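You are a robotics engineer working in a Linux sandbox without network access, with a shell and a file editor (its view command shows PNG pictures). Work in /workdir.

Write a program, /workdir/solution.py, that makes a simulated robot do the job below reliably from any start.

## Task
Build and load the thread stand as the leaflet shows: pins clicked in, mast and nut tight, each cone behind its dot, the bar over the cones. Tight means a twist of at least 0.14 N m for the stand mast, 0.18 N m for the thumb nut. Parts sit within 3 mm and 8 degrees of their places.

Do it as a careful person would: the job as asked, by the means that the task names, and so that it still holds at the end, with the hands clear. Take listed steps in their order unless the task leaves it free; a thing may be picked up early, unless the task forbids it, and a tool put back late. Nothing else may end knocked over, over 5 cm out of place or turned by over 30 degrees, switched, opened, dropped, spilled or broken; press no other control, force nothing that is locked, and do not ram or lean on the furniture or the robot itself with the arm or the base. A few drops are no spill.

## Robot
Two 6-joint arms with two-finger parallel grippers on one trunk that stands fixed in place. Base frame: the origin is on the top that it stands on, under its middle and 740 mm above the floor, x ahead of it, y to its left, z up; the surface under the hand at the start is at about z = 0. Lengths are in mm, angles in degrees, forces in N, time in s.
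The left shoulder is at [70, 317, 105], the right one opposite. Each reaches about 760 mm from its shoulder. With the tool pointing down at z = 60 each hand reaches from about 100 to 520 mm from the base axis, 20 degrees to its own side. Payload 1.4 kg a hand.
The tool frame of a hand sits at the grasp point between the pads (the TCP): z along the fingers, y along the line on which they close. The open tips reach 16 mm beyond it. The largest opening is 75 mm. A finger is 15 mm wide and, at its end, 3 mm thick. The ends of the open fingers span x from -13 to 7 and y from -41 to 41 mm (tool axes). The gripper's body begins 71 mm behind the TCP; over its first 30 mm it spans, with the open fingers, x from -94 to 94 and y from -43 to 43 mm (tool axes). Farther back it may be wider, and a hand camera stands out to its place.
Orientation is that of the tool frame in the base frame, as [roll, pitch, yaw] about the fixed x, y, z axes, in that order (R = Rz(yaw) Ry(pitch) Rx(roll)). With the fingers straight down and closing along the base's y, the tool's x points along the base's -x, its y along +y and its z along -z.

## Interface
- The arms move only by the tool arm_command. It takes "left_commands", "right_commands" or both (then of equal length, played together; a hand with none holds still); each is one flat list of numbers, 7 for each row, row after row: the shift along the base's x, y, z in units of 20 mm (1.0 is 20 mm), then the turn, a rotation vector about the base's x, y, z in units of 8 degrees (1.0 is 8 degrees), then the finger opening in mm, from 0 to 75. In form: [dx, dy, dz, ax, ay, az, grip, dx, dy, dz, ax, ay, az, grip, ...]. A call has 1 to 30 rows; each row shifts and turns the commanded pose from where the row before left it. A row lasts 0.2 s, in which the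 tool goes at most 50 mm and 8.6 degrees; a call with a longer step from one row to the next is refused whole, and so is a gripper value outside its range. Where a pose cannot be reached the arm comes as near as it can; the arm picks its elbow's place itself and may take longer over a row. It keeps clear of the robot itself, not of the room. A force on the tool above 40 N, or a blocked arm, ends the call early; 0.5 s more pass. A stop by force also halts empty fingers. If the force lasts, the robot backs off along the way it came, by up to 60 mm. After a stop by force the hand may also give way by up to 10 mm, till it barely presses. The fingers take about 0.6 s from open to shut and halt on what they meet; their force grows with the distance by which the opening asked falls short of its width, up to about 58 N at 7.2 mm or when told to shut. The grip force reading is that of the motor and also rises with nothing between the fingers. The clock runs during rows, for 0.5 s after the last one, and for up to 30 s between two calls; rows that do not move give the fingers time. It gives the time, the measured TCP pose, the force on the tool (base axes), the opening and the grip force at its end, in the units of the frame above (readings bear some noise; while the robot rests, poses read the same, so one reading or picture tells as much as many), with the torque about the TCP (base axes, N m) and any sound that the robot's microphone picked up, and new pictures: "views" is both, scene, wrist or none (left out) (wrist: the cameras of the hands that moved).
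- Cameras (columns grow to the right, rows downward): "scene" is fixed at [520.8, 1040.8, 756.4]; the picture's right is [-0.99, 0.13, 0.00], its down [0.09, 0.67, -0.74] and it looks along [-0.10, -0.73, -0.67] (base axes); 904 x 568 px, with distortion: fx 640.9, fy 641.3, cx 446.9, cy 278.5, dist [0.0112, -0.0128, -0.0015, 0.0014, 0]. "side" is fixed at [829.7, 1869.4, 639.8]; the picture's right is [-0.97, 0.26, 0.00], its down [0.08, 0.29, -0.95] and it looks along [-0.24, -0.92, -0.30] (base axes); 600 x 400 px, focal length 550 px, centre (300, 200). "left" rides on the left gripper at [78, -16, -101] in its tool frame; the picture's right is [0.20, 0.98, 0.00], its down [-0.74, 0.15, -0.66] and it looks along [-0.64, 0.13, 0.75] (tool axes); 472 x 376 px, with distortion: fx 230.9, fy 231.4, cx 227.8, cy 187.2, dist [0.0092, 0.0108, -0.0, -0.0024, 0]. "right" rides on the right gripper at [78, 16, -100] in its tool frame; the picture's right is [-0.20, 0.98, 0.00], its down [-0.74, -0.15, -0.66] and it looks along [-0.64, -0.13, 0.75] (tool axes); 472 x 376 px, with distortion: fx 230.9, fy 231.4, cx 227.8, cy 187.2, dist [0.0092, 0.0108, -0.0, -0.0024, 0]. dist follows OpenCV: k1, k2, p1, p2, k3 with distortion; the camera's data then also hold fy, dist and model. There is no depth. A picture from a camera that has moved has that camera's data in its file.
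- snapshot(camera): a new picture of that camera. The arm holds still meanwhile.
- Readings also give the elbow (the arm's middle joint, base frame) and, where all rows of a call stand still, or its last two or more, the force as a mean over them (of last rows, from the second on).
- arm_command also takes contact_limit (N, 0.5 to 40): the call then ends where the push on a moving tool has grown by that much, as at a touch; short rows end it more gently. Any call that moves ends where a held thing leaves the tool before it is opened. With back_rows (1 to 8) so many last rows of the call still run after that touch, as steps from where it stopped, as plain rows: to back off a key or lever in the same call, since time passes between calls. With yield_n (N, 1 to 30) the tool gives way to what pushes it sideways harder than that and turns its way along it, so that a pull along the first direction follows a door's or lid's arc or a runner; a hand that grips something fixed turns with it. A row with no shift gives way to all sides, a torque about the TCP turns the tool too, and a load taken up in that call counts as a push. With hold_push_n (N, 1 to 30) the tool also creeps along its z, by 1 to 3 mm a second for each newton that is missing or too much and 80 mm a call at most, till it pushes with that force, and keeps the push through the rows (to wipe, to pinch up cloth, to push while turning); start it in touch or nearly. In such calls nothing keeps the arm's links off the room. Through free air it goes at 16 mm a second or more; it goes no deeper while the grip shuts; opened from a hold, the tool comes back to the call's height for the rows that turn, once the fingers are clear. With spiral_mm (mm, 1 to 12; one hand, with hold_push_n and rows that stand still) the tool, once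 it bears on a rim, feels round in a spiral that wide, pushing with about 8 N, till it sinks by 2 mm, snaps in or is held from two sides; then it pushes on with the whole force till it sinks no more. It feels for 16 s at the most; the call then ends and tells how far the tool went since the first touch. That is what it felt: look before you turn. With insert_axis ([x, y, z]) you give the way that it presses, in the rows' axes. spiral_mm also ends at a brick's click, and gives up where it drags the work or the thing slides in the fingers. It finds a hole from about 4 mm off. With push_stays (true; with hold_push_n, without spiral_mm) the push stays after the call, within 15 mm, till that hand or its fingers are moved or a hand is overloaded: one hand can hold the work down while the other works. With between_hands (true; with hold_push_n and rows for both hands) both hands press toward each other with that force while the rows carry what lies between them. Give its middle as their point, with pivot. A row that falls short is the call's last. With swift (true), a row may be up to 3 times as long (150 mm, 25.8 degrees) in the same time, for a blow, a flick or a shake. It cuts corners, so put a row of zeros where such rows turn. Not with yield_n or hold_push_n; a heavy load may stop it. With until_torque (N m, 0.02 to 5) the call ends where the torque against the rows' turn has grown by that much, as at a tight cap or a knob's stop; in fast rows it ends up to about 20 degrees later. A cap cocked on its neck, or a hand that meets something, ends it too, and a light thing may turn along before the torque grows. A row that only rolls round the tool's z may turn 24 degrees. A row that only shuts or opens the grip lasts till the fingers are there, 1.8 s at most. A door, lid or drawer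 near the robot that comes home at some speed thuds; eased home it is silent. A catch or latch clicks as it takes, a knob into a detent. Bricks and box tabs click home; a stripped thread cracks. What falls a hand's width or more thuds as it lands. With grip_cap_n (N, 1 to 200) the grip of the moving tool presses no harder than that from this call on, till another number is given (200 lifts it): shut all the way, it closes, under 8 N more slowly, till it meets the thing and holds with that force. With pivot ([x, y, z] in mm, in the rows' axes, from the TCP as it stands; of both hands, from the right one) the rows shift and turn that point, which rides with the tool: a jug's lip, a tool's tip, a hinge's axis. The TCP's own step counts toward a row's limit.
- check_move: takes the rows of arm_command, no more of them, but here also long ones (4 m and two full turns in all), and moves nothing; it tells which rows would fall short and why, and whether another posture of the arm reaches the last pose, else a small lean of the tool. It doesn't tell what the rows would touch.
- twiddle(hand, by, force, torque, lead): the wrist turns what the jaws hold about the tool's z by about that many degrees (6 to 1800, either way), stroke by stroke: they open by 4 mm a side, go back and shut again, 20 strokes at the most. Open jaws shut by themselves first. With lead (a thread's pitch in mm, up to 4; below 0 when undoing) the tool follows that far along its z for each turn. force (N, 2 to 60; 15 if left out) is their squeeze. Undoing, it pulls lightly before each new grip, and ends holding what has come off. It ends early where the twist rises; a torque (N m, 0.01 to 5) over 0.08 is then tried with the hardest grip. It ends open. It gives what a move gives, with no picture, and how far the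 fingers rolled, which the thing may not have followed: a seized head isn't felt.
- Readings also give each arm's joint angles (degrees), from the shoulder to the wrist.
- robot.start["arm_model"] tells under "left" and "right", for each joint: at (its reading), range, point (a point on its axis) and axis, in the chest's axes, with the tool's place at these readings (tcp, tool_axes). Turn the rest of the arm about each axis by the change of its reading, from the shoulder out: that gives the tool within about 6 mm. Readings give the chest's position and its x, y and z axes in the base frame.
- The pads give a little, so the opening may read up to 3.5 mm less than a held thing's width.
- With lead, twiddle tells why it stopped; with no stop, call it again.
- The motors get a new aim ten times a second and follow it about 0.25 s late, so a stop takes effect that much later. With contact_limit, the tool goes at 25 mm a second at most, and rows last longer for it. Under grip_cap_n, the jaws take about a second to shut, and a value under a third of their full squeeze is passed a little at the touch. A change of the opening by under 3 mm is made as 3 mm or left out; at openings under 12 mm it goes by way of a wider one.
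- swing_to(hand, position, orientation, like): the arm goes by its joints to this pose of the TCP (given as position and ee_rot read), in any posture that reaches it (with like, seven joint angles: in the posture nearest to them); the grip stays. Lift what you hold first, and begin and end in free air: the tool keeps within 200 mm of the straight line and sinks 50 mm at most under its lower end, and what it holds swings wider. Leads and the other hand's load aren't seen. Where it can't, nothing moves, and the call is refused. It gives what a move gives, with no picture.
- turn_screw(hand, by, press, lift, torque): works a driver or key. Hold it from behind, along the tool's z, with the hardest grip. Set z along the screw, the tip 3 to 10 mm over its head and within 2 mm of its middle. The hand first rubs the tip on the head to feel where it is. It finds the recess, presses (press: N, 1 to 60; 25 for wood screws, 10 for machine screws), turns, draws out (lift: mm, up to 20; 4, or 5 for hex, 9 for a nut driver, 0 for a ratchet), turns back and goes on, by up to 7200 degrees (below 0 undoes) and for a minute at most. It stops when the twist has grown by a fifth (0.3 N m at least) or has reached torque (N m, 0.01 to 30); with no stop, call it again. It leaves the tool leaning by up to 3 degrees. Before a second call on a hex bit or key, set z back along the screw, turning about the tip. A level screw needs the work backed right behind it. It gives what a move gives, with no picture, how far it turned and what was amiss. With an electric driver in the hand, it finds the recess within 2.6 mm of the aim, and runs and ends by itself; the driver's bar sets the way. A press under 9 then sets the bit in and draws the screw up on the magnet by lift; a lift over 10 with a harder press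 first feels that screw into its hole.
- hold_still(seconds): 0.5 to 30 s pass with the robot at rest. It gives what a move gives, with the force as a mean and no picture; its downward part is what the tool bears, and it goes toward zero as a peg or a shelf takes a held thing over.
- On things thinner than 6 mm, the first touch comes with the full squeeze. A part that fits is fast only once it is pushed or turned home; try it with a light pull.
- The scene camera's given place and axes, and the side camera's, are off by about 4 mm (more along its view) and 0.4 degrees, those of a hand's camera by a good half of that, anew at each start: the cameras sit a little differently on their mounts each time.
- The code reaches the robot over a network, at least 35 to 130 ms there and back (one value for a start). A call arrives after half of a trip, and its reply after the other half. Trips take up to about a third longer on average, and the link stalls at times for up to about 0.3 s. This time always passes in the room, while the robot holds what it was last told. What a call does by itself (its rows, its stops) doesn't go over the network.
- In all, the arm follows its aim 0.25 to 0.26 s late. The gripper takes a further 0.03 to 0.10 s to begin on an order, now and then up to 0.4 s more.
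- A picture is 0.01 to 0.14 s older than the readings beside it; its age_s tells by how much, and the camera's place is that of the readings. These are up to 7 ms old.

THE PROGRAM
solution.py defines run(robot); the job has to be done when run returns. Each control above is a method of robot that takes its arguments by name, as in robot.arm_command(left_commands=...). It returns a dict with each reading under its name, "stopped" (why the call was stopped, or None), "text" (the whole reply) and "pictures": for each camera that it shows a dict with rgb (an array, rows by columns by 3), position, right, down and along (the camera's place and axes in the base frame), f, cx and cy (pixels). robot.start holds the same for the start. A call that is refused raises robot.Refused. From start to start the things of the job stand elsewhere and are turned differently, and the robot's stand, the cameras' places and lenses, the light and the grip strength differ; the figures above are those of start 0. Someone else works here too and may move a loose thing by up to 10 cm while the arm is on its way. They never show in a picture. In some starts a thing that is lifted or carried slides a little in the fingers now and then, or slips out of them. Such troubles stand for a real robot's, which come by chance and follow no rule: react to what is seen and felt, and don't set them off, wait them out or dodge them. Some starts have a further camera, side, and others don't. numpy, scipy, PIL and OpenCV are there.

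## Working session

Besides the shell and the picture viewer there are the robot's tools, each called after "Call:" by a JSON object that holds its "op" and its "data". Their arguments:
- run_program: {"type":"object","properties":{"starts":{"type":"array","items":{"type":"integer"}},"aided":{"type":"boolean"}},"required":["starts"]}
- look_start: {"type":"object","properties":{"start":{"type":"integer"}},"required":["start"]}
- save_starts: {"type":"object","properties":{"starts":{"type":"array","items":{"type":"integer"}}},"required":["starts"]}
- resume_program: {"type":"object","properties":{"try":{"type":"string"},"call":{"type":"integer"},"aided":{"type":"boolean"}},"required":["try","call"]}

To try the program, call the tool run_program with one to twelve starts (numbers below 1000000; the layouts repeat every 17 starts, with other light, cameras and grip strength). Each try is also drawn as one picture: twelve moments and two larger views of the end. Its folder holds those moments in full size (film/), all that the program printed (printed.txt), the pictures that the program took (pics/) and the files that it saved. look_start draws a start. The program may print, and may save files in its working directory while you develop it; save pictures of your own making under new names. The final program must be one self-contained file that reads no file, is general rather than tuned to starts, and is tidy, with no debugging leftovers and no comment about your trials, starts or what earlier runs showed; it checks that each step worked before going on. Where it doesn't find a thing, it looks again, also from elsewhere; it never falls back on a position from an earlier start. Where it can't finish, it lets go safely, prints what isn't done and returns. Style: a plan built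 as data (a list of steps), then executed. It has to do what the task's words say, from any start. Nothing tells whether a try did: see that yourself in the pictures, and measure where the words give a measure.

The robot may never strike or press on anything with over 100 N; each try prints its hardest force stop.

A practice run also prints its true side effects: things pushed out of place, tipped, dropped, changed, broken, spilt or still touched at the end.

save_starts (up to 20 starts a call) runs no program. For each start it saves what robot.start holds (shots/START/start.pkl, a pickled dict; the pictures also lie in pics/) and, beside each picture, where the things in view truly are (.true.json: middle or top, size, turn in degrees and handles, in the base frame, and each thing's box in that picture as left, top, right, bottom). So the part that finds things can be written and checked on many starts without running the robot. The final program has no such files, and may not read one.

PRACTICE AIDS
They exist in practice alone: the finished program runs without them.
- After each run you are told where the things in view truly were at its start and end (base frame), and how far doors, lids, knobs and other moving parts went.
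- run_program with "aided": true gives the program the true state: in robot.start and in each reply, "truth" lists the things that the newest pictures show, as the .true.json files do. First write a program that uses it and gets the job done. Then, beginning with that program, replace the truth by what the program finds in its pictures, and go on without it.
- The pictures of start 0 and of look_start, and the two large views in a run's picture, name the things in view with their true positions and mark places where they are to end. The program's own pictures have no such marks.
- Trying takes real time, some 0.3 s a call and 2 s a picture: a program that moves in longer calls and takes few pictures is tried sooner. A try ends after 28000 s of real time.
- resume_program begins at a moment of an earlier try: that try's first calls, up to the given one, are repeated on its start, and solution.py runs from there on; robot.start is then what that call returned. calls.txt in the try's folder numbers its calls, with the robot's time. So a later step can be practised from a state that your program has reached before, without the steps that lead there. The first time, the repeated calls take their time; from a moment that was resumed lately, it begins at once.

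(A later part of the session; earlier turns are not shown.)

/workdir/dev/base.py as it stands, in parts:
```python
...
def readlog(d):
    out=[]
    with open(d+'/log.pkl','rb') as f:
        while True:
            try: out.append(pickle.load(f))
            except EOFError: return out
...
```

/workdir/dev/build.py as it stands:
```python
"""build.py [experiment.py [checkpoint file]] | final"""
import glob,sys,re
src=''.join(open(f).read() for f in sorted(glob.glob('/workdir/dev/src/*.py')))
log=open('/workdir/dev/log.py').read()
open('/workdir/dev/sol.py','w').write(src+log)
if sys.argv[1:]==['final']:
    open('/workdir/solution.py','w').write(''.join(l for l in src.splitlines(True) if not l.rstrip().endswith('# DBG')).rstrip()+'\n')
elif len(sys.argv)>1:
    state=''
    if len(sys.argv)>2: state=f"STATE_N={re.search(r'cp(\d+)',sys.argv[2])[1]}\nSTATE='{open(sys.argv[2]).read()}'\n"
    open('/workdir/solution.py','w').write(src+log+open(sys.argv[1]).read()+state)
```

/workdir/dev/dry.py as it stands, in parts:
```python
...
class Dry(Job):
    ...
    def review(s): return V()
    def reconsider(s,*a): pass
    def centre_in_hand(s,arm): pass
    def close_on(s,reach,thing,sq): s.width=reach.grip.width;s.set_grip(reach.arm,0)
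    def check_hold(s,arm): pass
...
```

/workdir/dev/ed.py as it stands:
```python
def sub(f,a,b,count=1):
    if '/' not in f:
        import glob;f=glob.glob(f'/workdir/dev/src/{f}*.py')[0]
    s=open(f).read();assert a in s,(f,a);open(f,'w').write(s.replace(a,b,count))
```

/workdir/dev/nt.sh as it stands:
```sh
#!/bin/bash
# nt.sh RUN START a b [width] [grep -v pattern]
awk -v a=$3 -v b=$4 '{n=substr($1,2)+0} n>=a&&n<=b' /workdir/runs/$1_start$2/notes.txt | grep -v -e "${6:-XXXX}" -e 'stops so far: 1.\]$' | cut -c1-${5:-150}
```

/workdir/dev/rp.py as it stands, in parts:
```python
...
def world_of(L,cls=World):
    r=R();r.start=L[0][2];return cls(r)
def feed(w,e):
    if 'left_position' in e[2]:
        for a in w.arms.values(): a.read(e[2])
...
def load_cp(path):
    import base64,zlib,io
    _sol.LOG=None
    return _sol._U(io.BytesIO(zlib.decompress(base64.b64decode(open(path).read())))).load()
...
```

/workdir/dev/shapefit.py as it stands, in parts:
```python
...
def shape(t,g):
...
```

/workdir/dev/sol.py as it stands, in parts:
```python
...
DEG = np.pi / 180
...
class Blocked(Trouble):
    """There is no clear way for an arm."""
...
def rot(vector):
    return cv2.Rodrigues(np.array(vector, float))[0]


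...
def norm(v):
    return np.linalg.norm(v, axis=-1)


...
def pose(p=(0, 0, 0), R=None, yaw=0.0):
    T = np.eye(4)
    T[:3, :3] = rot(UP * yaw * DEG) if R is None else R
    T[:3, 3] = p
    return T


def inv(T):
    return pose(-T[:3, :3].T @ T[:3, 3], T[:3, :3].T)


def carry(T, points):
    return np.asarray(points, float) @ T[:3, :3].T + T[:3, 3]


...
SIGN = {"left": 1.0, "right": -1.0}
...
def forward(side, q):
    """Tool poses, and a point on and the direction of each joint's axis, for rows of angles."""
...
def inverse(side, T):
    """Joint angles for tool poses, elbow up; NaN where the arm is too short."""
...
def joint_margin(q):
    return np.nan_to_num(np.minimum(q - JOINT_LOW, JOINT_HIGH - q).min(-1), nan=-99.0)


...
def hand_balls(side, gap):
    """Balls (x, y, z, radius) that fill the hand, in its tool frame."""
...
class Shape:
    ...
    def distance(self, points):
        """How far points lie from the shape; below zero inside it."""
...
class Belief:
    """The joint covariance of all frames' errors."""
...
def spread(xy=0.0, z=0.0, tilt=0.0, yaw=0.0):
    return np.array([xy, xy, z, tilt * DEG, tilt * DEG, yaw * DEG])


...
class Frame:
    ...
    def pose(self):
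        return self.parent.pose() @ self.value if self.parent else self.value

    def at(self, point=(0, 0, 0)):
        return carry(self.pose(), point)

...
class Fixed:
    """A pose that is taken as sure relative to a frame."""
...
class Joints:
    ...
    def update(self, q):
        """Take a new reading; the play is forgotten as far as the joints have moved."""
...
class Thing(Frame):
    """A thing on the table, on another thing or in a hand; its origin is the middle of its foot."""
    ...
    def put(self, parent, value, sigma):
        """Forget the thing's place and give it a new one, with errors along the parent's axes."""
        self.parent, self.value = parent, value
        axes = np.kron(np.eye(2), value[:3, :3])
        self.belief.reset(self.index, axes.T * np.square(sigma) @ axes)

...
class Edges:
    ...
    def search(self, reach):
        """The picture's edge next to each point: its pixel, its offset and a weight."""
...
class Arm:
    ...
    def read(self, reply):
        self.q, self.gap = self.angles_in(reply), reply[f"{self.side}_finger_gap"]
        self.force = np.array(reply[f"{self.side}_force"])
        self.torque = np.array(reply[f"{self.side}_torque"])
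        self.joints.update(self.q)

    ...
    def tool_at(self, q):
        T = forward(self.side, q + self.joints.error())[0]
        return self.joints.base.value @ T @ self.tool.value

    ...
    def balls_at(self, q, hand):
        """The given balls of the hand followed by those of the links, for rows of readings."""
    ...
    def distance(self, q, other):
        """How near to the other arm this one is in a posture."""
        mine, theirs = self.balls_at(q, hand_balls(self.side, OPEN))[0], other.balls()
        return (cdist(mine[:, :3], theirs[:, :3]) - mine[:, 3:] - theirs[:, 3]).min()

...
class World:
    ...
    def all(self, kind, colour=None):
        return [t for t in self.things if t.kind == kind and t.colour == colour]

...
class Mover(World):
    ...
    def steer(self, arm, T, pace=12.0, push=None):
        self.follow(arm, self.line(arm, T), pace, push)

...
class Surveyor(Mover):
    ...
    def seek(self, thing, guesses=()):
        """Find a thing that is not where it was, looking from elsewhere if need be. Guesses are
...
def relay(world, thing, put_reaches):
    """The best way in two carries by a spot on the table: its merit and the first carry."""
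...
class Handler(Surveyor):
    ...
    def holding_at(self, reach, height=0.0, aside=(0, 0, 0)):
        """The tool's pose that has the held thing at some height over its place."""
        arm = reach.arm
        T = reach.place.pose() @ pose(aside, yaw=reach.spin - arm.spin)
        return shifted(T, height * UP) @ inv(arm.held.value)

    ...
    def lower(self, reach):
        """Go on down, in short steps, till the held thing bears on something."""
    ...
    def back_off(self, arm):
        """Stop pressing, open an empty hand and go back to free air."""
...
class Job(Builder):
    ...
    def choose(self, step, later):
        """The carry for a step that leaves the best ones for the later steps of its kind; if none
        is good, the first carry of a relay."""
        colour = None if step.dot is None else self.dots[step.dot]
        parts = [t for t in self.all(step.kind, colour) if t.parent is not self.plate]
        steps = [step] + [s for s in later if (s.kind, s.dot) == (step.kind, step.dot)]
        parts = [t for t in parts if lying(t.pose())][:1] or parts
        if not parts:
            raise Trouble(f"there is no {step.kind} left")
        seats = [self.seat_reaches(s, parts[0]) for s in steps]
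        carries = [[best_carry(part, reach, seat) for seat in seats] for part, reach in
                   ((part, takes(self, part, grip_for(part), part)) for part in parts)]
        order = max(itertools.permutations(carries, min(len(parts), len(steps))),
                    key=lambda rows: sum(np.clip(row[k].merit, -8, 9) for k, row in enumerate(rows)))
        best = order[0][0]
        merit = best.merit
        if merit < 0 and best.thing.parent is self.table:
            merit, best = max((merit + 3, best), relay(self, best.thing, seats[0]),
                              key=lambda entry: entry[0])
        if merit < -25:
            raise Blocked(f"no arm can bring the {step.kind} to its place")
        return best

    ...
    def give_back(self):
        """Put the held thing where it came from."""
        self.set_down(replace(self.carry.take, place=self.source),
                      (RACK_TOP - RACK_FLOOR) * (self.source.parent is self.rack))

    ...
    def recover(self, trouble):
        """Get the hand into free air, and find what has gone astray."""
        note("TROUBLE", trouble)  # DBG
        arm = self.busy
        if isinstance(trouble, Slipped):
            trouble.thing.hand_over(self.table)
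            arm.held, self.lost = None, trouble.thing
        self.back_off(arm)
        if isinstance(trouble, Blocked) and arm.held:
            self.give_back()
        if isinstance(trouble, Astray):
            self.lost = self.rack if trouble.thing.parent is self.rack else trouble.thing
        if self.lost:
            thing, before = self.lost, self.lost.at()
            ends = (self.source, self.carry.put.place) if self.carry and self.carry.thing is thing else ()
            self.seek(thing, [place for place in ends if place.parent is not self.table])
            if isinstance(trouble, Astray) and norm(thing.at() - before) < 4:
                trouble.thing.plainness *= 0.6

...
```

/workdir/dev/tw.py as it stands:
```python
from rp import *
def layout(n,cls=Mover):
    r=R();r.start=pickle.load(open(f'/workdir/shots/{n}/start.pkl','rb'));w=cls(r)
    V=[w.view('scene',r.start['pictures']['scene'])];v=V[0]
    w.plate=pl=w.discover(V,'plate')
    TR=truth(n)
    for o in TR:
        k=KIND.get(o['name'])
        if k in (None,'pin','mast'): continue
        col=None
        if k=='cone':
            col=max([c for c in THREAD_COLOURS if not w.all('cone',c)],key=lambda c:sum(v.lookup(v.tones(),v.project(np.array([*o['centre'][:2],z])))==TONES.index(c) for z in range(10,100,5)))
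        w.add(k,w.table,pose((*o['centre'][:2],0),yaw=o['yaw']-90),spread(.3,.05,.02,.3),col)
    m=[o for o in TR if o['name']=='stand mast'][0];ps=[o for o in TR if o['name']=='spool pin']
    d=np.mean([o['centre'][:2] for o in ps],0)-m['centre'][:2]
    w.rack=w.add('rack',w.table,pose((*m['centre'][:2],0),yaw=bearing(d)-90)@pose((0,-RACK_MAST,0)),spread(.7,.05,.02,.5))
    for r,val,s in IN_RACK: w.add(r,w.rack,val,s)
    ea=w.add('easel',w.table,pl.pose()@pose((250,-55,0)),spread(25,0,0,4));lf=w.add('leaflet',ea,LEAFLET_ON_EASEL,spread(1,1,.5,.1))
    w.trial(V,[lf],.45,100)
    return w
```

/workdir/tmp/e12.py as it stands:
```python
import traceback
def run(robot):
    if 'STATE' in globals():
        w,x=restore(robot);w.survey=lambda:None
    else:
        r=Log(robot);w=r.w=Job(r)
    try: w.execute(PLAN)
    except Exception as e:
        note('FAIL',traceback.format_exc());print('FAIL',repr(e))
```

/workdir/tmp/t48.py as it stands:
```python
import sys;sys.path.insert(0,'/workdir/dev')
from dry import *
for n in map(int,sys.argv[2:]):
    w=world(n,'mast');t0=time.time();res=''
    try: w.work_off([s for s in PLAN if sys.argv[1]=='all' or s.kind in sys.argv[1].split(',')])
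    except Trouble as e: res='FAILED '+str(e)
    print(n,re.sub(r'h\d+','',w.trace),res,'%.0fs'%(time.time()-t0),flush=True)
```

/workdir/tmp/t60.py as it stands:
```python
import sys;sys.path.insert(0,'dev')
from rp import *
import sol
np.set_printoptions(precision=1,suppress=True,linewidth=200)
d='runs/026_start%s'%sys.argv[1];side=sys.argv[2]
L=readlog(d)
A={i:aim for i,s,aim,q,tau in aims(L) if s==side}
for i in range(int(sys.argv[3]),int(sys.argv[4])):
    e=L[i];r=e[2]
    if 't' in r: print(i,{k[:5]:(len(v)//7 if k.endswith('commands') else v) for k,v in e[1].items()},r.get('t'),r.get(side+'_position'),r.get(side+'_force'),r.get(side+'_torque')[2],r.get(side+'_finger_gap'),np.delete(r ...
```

```bash
cd /workdir; sed -n 1,50p dev/src/00_head.py; python3 - <<'E'
import sys; sys.path.insert(0,'dev')
from ed import sub
sub('70','''    return -(0.8 * (12 - joint_margin(q)).clip(0) + 0.25 * (40 - q[..., 2]).clip(0)
             + 0.05 * np.abs(q[..., 4] - 90) + 0.02 * np.abs(q[..., 5]))''','''    straight = 0.25 * (40 - q[..., 2]).clip(0) + 0.6 * (32 - q[..., 2]).clip(0)
    return -(0.8 * (12 - joint_margin(q)).clip(0) + straight
             + 0.05 * np.abs(q[..., 4] - 90) + 0.02 * np.abs(q[..., 5]))''')
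E
```

```text
"""Build and load the thread stand as its leaflet shows.

One Kalman filter holds the places of all things and the errors of the arms and cameras; it is
updated by fitting the outlines of the things to every picture. The plan is a list of steps. Each
step picks a part, carries it on a collision-free path, homes in by sight, fits it and checks it.
Lengths are in mm, angles in degrees (rotation vectors in radians), forces in N.
"""
import contextlib
import itertools
import re  # DBG
from dataclasses import dataclass, replace

import cv2
import numpy as np
from scipy.sparse.csgraph import dijkstra
from scipy.spatial.distance import cdist
from scipy.spatial.transform import Rotation

UP = np.array([0.0, 0.0, 1.0])
DEG = np.pi / 180


class Trouble(Exception):
    """A part of a step did not work out."""


class Blocked(Trouble):
    """There is no clear way for an arm."""


class Astray(Trouble):
    """A thing is not where it was believed to be."""

    def __init__(self, thing):
        super().__init__(f"the {thing.name} is not where it was")
        self.thing = thing


class Slipped(Trouble):
    """The held thing has left the fingers."""

    def __init__(self, thing):
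        super().__init__(f"the {thing.name} has slipped out of the fingers")
        self.thing = thing


# ---------------------------------------------------------------- rigid motions

def rot(vector):
    return cv2.Rodrigues(np.array(vector, float))[0]
```

```bash
cd /workdir; python3 - <<'E'
import sys; sys.path.insert(0,'dev')
from ed import sub
sub('00','''    """A part of a step did not work out."""

''','''    """A part of a step did not work out; thing is what then has to be looked for, if anything."""

    def __init__(self, text, thing=None):
        super().__init__(text)
        self.thing = thing

''')
sub('00','''        super().__init__(f"the {thing.name} is not where it was")
        self.thing = thing
''','''        super().__init__(f"the {thing.name} is not where it was", thing)
''')
sub('00','''        super().__init__(f"the {thing.name} has slipped out of the fingers")
        self.thing = thing
''','''        super().__init__(f"the {thing.name} has slipped out of the fingers", thing)
''')
sub('90','''        merit = best.merit
        if merit < 0 and best.thing.parent is self.table:
            merit, best = max((merit + 3, best), relay(self, best.thing, seats[0]),
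                              key=lambda entry: entry[0])
        if merit < -25:
            raise Blocked(f"no arm can bring the {step.kind} to its place")
''','''        merit, thing = best.merit, best.thing
        if merit < 0 and thing.parent is self.table:
            merit, best = max((merit + 3, best), relay(self, thing, seats[0]), key=lambda entry: entry[0])
        if merit < -25:
            raise Blocked(f"no arm can bring the {step.kind} to its place", thing)
''')
sub('90','''            arm.held, self.lost = None, trouble.thing
        self.back_off(arm)
        if isinstance(trouble, Blocked) and arm.held:
            self.give_back()
        if isinstance(trouble, Astray):
            self.lost = self.rack if trouble.thing.parent is self.rack else trouble.thing
        if self.lost:
            thing, before = self.lost, self.lost.at()
            ends = (self.source, self.carry.put.place) if self.carry and self.carry.thing is thing else ()
            self.seek(thing, [place for place in ends if place.parent is not self.table])
            if isinstance(trouble, Astray) and norm(thing.at() - before) < 4:
''','''            arm.held = None
        if trouble.thing:
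            self.lost = self.rack if trouble.thing.parent is self.rack else trouble.thing
        self.back_off(arm)
        if isinstance(trouble, Blocked) and arm.held:
            self.give_back()
        if self.lost:
            thing, before = self.lost, self.lost.at()
            places = [Fixed(thing.parent, thing.pose())]
            if self.carry and self.carry.thing is thing:
                places += [self.source, self.carry.put.place]
            self.seek(thing, [place for place in places if place.parent is not self.table])
            if isinstance(trouble, Astray) and norm(thing.at() - before) < 4:
''')
s=open('dev/dry.py').read()
s=s.replace("    def reconsider(s,*a): pass\n","    def reconsider(s,*a): pass\n    def seek(s,*a): s.lost=None\n")
open('dev/dry.py','w').write(s)
E
python3 dev/build.py; (OMP_NUM_THREADS=1 timeout 560 python3 tmp/t48.py all 0 1 2 3 4 5 6 7 8 > tmp/d1.txt 2>&1 &  OMP_NUM_THREADS=1 timeout 560 python3 tmp/t48.py all 9 10 11 12 13 14 15 16 > tmp/d2.txt 2>&1; wait); cat tmp/d1.txt tmp/d2.txt | cut -c1-260
```

```text
0  l25/4[the mast has gone down] FAILED the mast has gone down beside its stud 1s
1  r25/4[the mast has gone down] FAILED the mast has gone down beside its stud 1s
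2  r25/4[the mast has gone down] FAILED the mast has gone down beside its stud 1s
3  r25/4[the mast has gone down] FAILED the mast has gone down beside its stud 1s
4  r25/4[the mast has gone down] FAILED the mast has gone down beside its stud 1s
5  r25/4[the mast has gone down] FAILED the mast has gone down beside its stud 1s
6  l30/4[the mast has gone down] FAILED the mast has gone down beside its stud 1s
7  r25/4[the mast has gone down] FAILED the mast has gone down beside its stud 1s
8  r30/4[the mast has gone down] FAILED the mast has gone down beside its stud 1s
9  r25/4[the mast has gone down] FAILED the mast has gone down beside its stud 1s
10  r25/4[the mast has gone down] FAILED the mast has gone down beside its stud 1s
11  r25/4[the mast has gone down] FAILED the mast has gone down beside its stud 1s
12  r25/4[the mast has gone down] FAILED the mast has gone down beside its stud 1s
13  r25/4[the mast has gone down] FAILED the mast has gone down beside its stud 1s
14  r25/4[the mast has gone down] FAILED the mast has gone down beside its stud 1s
15  r25/4[the mast has gone down] FAILED the mast has gone down beside its stud 1s
16  r25/4[the mast has gone down] FAILED the mast has gone down beside its stud 1s
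```

```bash
cd /workdir; python3 - <<'E'
s=open('dev/dry.py').read()
s=s.replace("    def seek(s,*a): s.lost=None\n","    def seek(s,*a): s.lost=None\n    def lower(s,reach):\n        super().lower(reach)\n        if reach.arm.held.kind=='mast': s.steer(reach.arm,s.holding_at(reach,4.2))\n")
open('dev/dry.py','w').write(s)
E
(OMP_NUM_THREADS=1 timeout 560 python3 tmp/t48.py all 0 1 2 3 4 5 6 7 8 > tmp/d1.txt 2>&1 &  OMP_NUM_THREADS=1 timeout 560 python3 tmp/t48.py all 9 10 11 12 13 14 15 16 > tmp/d2.txt 2>&1; wait); cat tmp/d1.txt tmp/d2.txt | cut -c1-260
```

```text
0  l25/4 l20/6 l10/5 l15/4 l15/6 l30/4 l45/-2 l15/4 l15/6 l50/-1 r45/3 l30/5 l20/6 l20/-14> l35/7 l35/9 l55/-11> l45/7  53s
1  r25/4 l15/6 r15/5 r10/4 r15/6 l15/6 l35/2 r35/1 r15/6 r20/6> l40/3 r30/2 r35/4 r20/6 l35/5> r35/6 r35/9 r45/7  24s
2  r25/4 l20/6 r15/5 r10/4 r15/6 l25/5 l35/3 r5/4 r35/4 r20/6> l40/4 r40/2 r30/5 r20/6 r35/4 r35/8 r45/8  22s
3  r25/4 l15/6 l35/2 r30/2 r15/6 l15/6 l45/2 r50/0 l50/0 l50/3 r30/3 r40/4 r20/6 r35/4 r35/8 r45/7  19s
4  r25/4 l15/6 r15/5 r10/4 r25/5 l15/6 l35/3 r50/3> r5/3 r20/6 r20/6> l40/3 r30/2 r30/5 r20/6 r30/3 r35/7 r40/7  22s
5  r25/4 l15/6 r15/5 r10/4 r20/6 l20/5 l35/2 r45/1 r15/6 r35/4> l40/3 r30/2 r35/4 r20/6 r35/4 r35/9 r45/7  22s
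6  l30/4 l15/6 l35/2 r35/2 r15/6 l15/6 l45/2 l15/6> r45/2 l40/3 l40/3 r30/3 r45/3 r20/6 l35/7 r40/8 r45/7  40s
7  r25/4 l15/6 r15/5 r10/4 r15/6 l15/6 l35/2 r50/1 r30/4 r20/6> l40/3 r30/2 r35/4 r20/6 r30/3 r35/9 r45/7  21s
8  r30/4 l15/6 l35/2 r35/2 r15/6 l15/6 l45/1 r45/2 l40/3 l45/3 r30/3 l55/2 r20/6 l35/7 r40/8 l45/7  18s
9  r25/4 r15/6 r15/5 r10/4 r15/6 l20/6 l35/3 r45/1 r15/6 r35/4> l40/4 r30/2 r25/6 r20/6 r35/4 r35/8 r40/7  22s
10  r25/4 r15/6 r15/5 r10/4 r15/6 l25/5 r15/5 r5/3 r20/6 r40/4> l40/4 r40/2 r30/5 r20/6 l35/6> r35/6 r35/7 r45/8  22s
11  r25/4 r15/6 r15/5 r10/4 r15/6 l30/4 r15/5 r5/4 r25/5 r20/5 r35/1 r20/6 r20/6 r35/4 r35/8 r45/8  21s
12  r25/4 l15/6 r15/5 r10/4 r15/6 l15/6 l35/2 r40/1 r15/6 r20/6> l40/3 r30/2 r35/4 r20/6 l30/5> r35/7[there is no nut left] FAILED there is no nut left 20s
13  r25/4 l15/6 r15/5 r10/4 r15/6 l15/6 r15/5 r35/1 r25/5 r25/6> l40/3 r30/2 r30/5 r20/6 l40/7> r35/5 r35/8 l45/6  22s
14  r25/4 r15/6 r15/5 r10/4 r15/6 r20/6 l40/3 r5/4 r20/4 r35/4> l45/3 r40/1 r25/6 r20/6 r35/5 r35/8 r45/8  21s
15  r25/4 l15/6 r15/5 r10/4 r15/6 l15/6 r15/6 r45/-4> r35/1 r15/6 r20/6> l40/3 r30/2 r35/4 r20/6 r30/3 r35/8 r45/7  24s
16  r25/4 l15/6 r15/5 r10/4 r20/6 l15/6 l35/3 r35/1 r15/6 r20/6> l40/3 r30/2 r30/5 r20/6 r35/4 r35/8 l45/6  21s
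```

```bash
cd /workdir; cat > tmp/t63.py <<'E'
import sys,glob,re;sys.path.insert(0,'dev')
from rp import *
np.set_printoptions(precision=0,suppress=True,linewidth=200)
for d in sys.argv[1:]:
    L=readlog(d);B=[]
    with open(d+'/belief.pkl','rb') as f:
        while True:
            try: B.append(pickle.load(f))
            except EOFError: break
    cps=sorted(int(re.search(r'cp(\d+)',p)[1]) for p in glob.glob(d+'/cp*.txt'))
    cur=None;out=[];w0=world_of(L);C={s:forward(s,w0.arms[s].q)[0][0] for s in SIGN}
    for e in L[1:]:
        r=e[2];n=e[3]
        if 'left_position' not in r: continue
        k=min([c for c in cps if c>=n] or cps[-1:])
        if k!=cur: w,_=load_cp(d+f'/cp{k}.txt');cur=k
        feed(w0,e)
        for s in SIGN:
            rows=e[1].get(s+'_commands')
            if rows is None: continue
            rows=np.reshape(rows,(-1,7));P=[C[s]]
            for x in rows: C[s]=pose(C[s][:3,3]+20*x[:3],rot(x[3:6]*8*DEG)@C[s][:3,:3]);P.append(C[s])
            if r['stopped'] or 'out of reach' in r['text']: C[s]=forward(s,w0.arms[s].q)[0][0]
            bs=[b for b in B if b[0]<n]
            if len(rows)<4 or not bs: continue
            q=inverse(s,np.array(P));q=q[np.isfinite(q).all(1)]
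            if len(q)<2: continue
            q=np.vstack([q,(q[1:]+q[:-1])/2]);a=w.arms[s];a.joints.update(q[0])
            balls=a.balls_at(q,hand_balls(s,r[s+'_finger_gap']));T=a.tool_at(q);bl=Belief()
            tip=T[[0,len(P)-1 if len(q)>=len(P) else -1],:3,3]
            for kind,col,Pt in bs[-1][3]:
                t=Thing(bl,kind,None,Pt,spread(),col)
                if kind in('leaflet',) or t.shape.distance(carry(inv(Pt),tip)).min()<22: continue
                g=(t.shape.distance(carry(inv(Pt),balls[...,:3].reshape(-1,3)))-balls[...,3].ravel()).reshape(len(q),-1)
                if g.min()<1.5: out.append(f'#{n}{s[0]} {kind} {g.min():.0f} ball{g.min(0).argmin()} ends {g[0].min():.0f},{g[len(P)-1].min():.0f} rows{len(rows)}')
    print(d[5:],len(out),'; '.join(out[:7]),flush=True)
E
ls -d runs/026_start* > tmp/l.txt; (OMP_NUM_THREADS=1 timeout 560 python3 tmp/t63.py $(head -6 tmp/l.txt) > tmp/d1.txt 2>&1 &  OMP_NUM_THREADS=1 timeout 560 python3 tmp/t63.py $(tail -6 tmp/l.txt) > tmp/d2.txt 2>&1; wait); cat tmp/d1.txt tmp/d2.txt | cut -c1-360
```

```text
026_start0 1 #275l holder -6 ball35 ends -5,26 rows8
026_start35 1 #167r mast -2 ball60 ends -2,10 rows5
026_start38 0 
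026_start39 1 #321r holder -8 ball42 ends -4,16 rows7
026_start41 1 #308r holder -8 ball42 ends -7,21 rows7
026_start42 3 #221l pin -15 ball60 ends -15,45 rows6; #256r plate -12 ball40 ends -12,35 rows9; #256r cone -33 ball84 ends -33,35 rows9
026_start43 2 #209r mast -15 ball41 ends 23,236 rows17; #555r bar -7 ball47 ends 39,33 rows15
026_start44 0 
026_start47 0 
026_start48 1 #148r mast 1 ball60 ends 1,7 rows4
026_start51 1 #278l holder -6 ball34 ends -6,25 rows7
026_start52 0 
```

```bash
cd /workdir; OMP_NUM_THREADS=1 python3 tmp/t60.py 42 right 250 260 | cut -c1-190; dev/nt.sh 026 42 252 260 140;  OMP_NUM_THREADS=1 python3 tmp/t60.py 42 left 217 224 | cut -c1-190; dev/nt.sh 026 42 215 224 140;  OMP_NUM_THREADS=1 python3 tmp/t60.py 43 right 552 556 | cut -c1-190
```

```text
250 {'right': 2} 376.2 [439.1, -62.6, 77.1] [0.9, -1.2, 16.1] 0.08 10.5 [ 25.3  28.3  82.   50.8  60.8 -48. ] [ 25.4  33.   85.3  55.4  65.  -48.2] 
251 {'right': 2} 377.2 [438.3, -63.3, 76.3] [0.6, -0.6, 18.9] 0.05 10.5 [ 25.3  28.3  82.   51.   60.9 -48.1] [ 25.4  34.   85.9  56.4  65.8 -48.2] 
252 {'right': 2} 378.2 [437.5, -63.8, 75.1] [-0.6, -1.3, 20.1] 0.05 10.5 [ 25.3  28.3  82.2  51.   60.9 -48.1] [ 25.4  34.9  86.6  57.4  66.6 -48.2] 
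253 {'right': 2} 379.1 [436.2, -64.8, 73.4] [-0.7, -1.3, 23.3] 0.06 10.5 [ 25.3  28.4  82.4  51.1  61.  -48.1] [ 25.4  35.8  87.2  58.4  67.4 -48.3] 
254 {'right': 2} 380.1 [435.8, -65.2, 69.5] [-1.7, -1.1, 23.3] -0.01 10.5 [ 25.3  29.   82.4  51.3  61.  -48.2] [ 25.4  36.7  87.9  59.3  68.2 -48.3] 
255 {'right': 2} 381.1 [435.5, -65.4, 68.1] [-2.1, -1.8, 25.4] 0.03 10.5 [ 25.2  29.   82.6  51.1  60.8 -48.3] [ 25.4  37.6  88.6  60.2  68.9 -48.3] 
256 {'right': 9} 383.4 [439.7, -60.6, 78.2] [-4.1, -1.1, -0.6] -0.07 10.5 [ 25.1  28.2  82.2  50.2  59.8 -48.1] [ 25.4  28.4  81.9  50.3  60.9 -48.1] 
257 {'right': 1} 384.2 [439.9, -60.7, 78.3] [-2.6, -2.1, -1.0] -0.04 10.5 [ 25.1  28.2  82.2  50.2  59.6 -48.1] [ 25.2  28.4  81.7  50.3  59.8 -48.1] 
258 {'right': 1} 385.2 [440.0, -60.8, 78.4] [-1.8, -0.7, -1.0] 0.04 27.5 [ 25.   28.2  82.2  50.2  59.7 -48.1] [ 25.2  28.4  81.7  50.3  59.8 -48.1] 
259 {'right': 6} 386.9 [440.5, -61.7, 131.7] [-6.0, -2.0, -3.8] 0.02 27.5 [ 24.9  28.5  69.4  63.1  59.6 -48.2] [ 25.1  29.1  68.2  63.7  59.7 -48.2] 
#252 t378 click [-0.60 -1.30 20.10] [-2.87 -3.00 -2.99]
#253 t379 click [-0.70 -1.30 23.30] [-4.42 -4.28 -4.75]
#254 t380 click [-1.70 -1.10 23.30] [-5.46 -5.11 -8.77]
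#255 t381   REPLY arm_command None ['heard: snap']
#255 t381 click [-2.10 -1.80 25.40] [-5.92 -5.16 -10.20]
#260 t387 look right pla262/0.9 lea92/0.9 mas67/0.9 pin49/0.9 hol40/0.8 hol50/0.7 hol38/0.6 cus19/0.8
#260 t387 MOUNTED pin P[17.90 -57.92 16.31][-0.10 -0.14 0.00] 49 0.94
#260 t387 CHECKPOINT 260
217 {'left_': 2} 334.0 [436.7, 44.7, 95.1] [1.8, -1.2, 11.8] 0.01 10.5 [ 28.6  20.6  91.2  39.1  63.9 -48.5] [ 28.7  23.5  94.5  42.7  67.4 -48.7] 
218 {'left_': 2} 334.9 [435.6, 45.4, 94.0] [0.1, -0.4, 14.5] -0.01 10.5 [ 28.6  20.6  91.4  39.2  63.9 -48.6] [ 28.7  24.3  95.2  43.8  68.1 -48.7] 
219 {'left_': 2} 335.9 [435.0, 45.0, 92.6] [0.1, 0.1, 16.1] -0.02 10.5 [ 28.7  20.7  91.5  39.2  63.8 -48.6] [ 28.7  25.2  95.8  44.8  68.9 -48.7] 
220 {'left_': 2} 336.9 [434.1, 44.5, 90.9] [0.9, -0.5, 18.5] -0.06 10.5 [ 28.8  20.8  91.6  39.1  63.8 -48.7] [ 28.7  26.1  96.5  45.9  69.7 -48.8] 
221 {'left_': 6} 338.7 [437.6, 44.2, 97.3] [-1.4, 1.1, 0.8] -0.03 10.5 [ 28.6  20.3  91.2  38.8  63.8 -48.7] [ 28.7  20.   91.8  38.4  64.3 -48.6] 
222 {'left_': 1} 339.4 [437.8, 44.3, 97.7] [2.0, -0.1, -2.2] -0.03 10.5 [ 28.6  20.3  91.2  38.8  63.7 -48.8] [ 28.7  19.9  91.7  38.4  63.8 -48.7] 
223 {'left_': 1} 340.4 [437.2, 43.8, 98.2] [-0.1, 0.5, -0.5] -0.01 27.5 [ 28.6  20.3  91.1  39.   63.7 -48.7] [ 28.7  19.9  91.7  38.4  63.8 -48.7] 
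#215 t332 click [1.10 -1.10 5.70] [0.77 0.22 0.27]
#216 t333 click [1.00 -0.90 8.30] [0.62 0.38 -0.83]
#217 t334 click [1.80 -1.20 11.80] [-0.22 0.19 -1.57]
#218 t335 click [0.10 -0.40 14.50] [-1.55 0.93 -2.61]
#219 t336 click [0.10 0.10 16.10] [-2.51 0.57 -3.95]
#220 t337   REPLY arm_command None ['heard: snap']
#220 t337 click [0.90 -0.50 18.50] [-3.63 0.01 -5.62]
552 {'grip_': 34, 'right': 1} 738.0 [249.4, -159.5, 22.5] [-1.1, -0.3, -0.2] -0.01 27.0 [ 41.4 -11.7 138.8  35.8 105.8  36.8] [ 40.5 -11.1 138.   35.3 105.2  36.1] 
553 {'right': 4} 739.4 [249.8, -159.7, 54.0] [-0.5, -0.6, -2.2] 0.0 26.7 [ 41.3 -14.1 133.   44.3 105.7  36.7] [ 40.6 -14.3 132.   44.5 105.3  36.1] 
555 {'right': 15} 743.5 [343.2, -62.0, 252.6] [-3.5, -2.4, -4.5] -0.03 26.7 [39.7 19.7 50.9 87.3 88.  -4.5] [39.2 21.5 48.1 88.6 87.3 -5.5] 
```

```bash
cd /workdir; python3 dev/build.py tmp/e12.py; python3 dev/lint.py solution.py; mkdir -p bak; cp -r dev/src bak/src_027
```

```text
undefined STATE_N 2545
undefined STATE 2545
```

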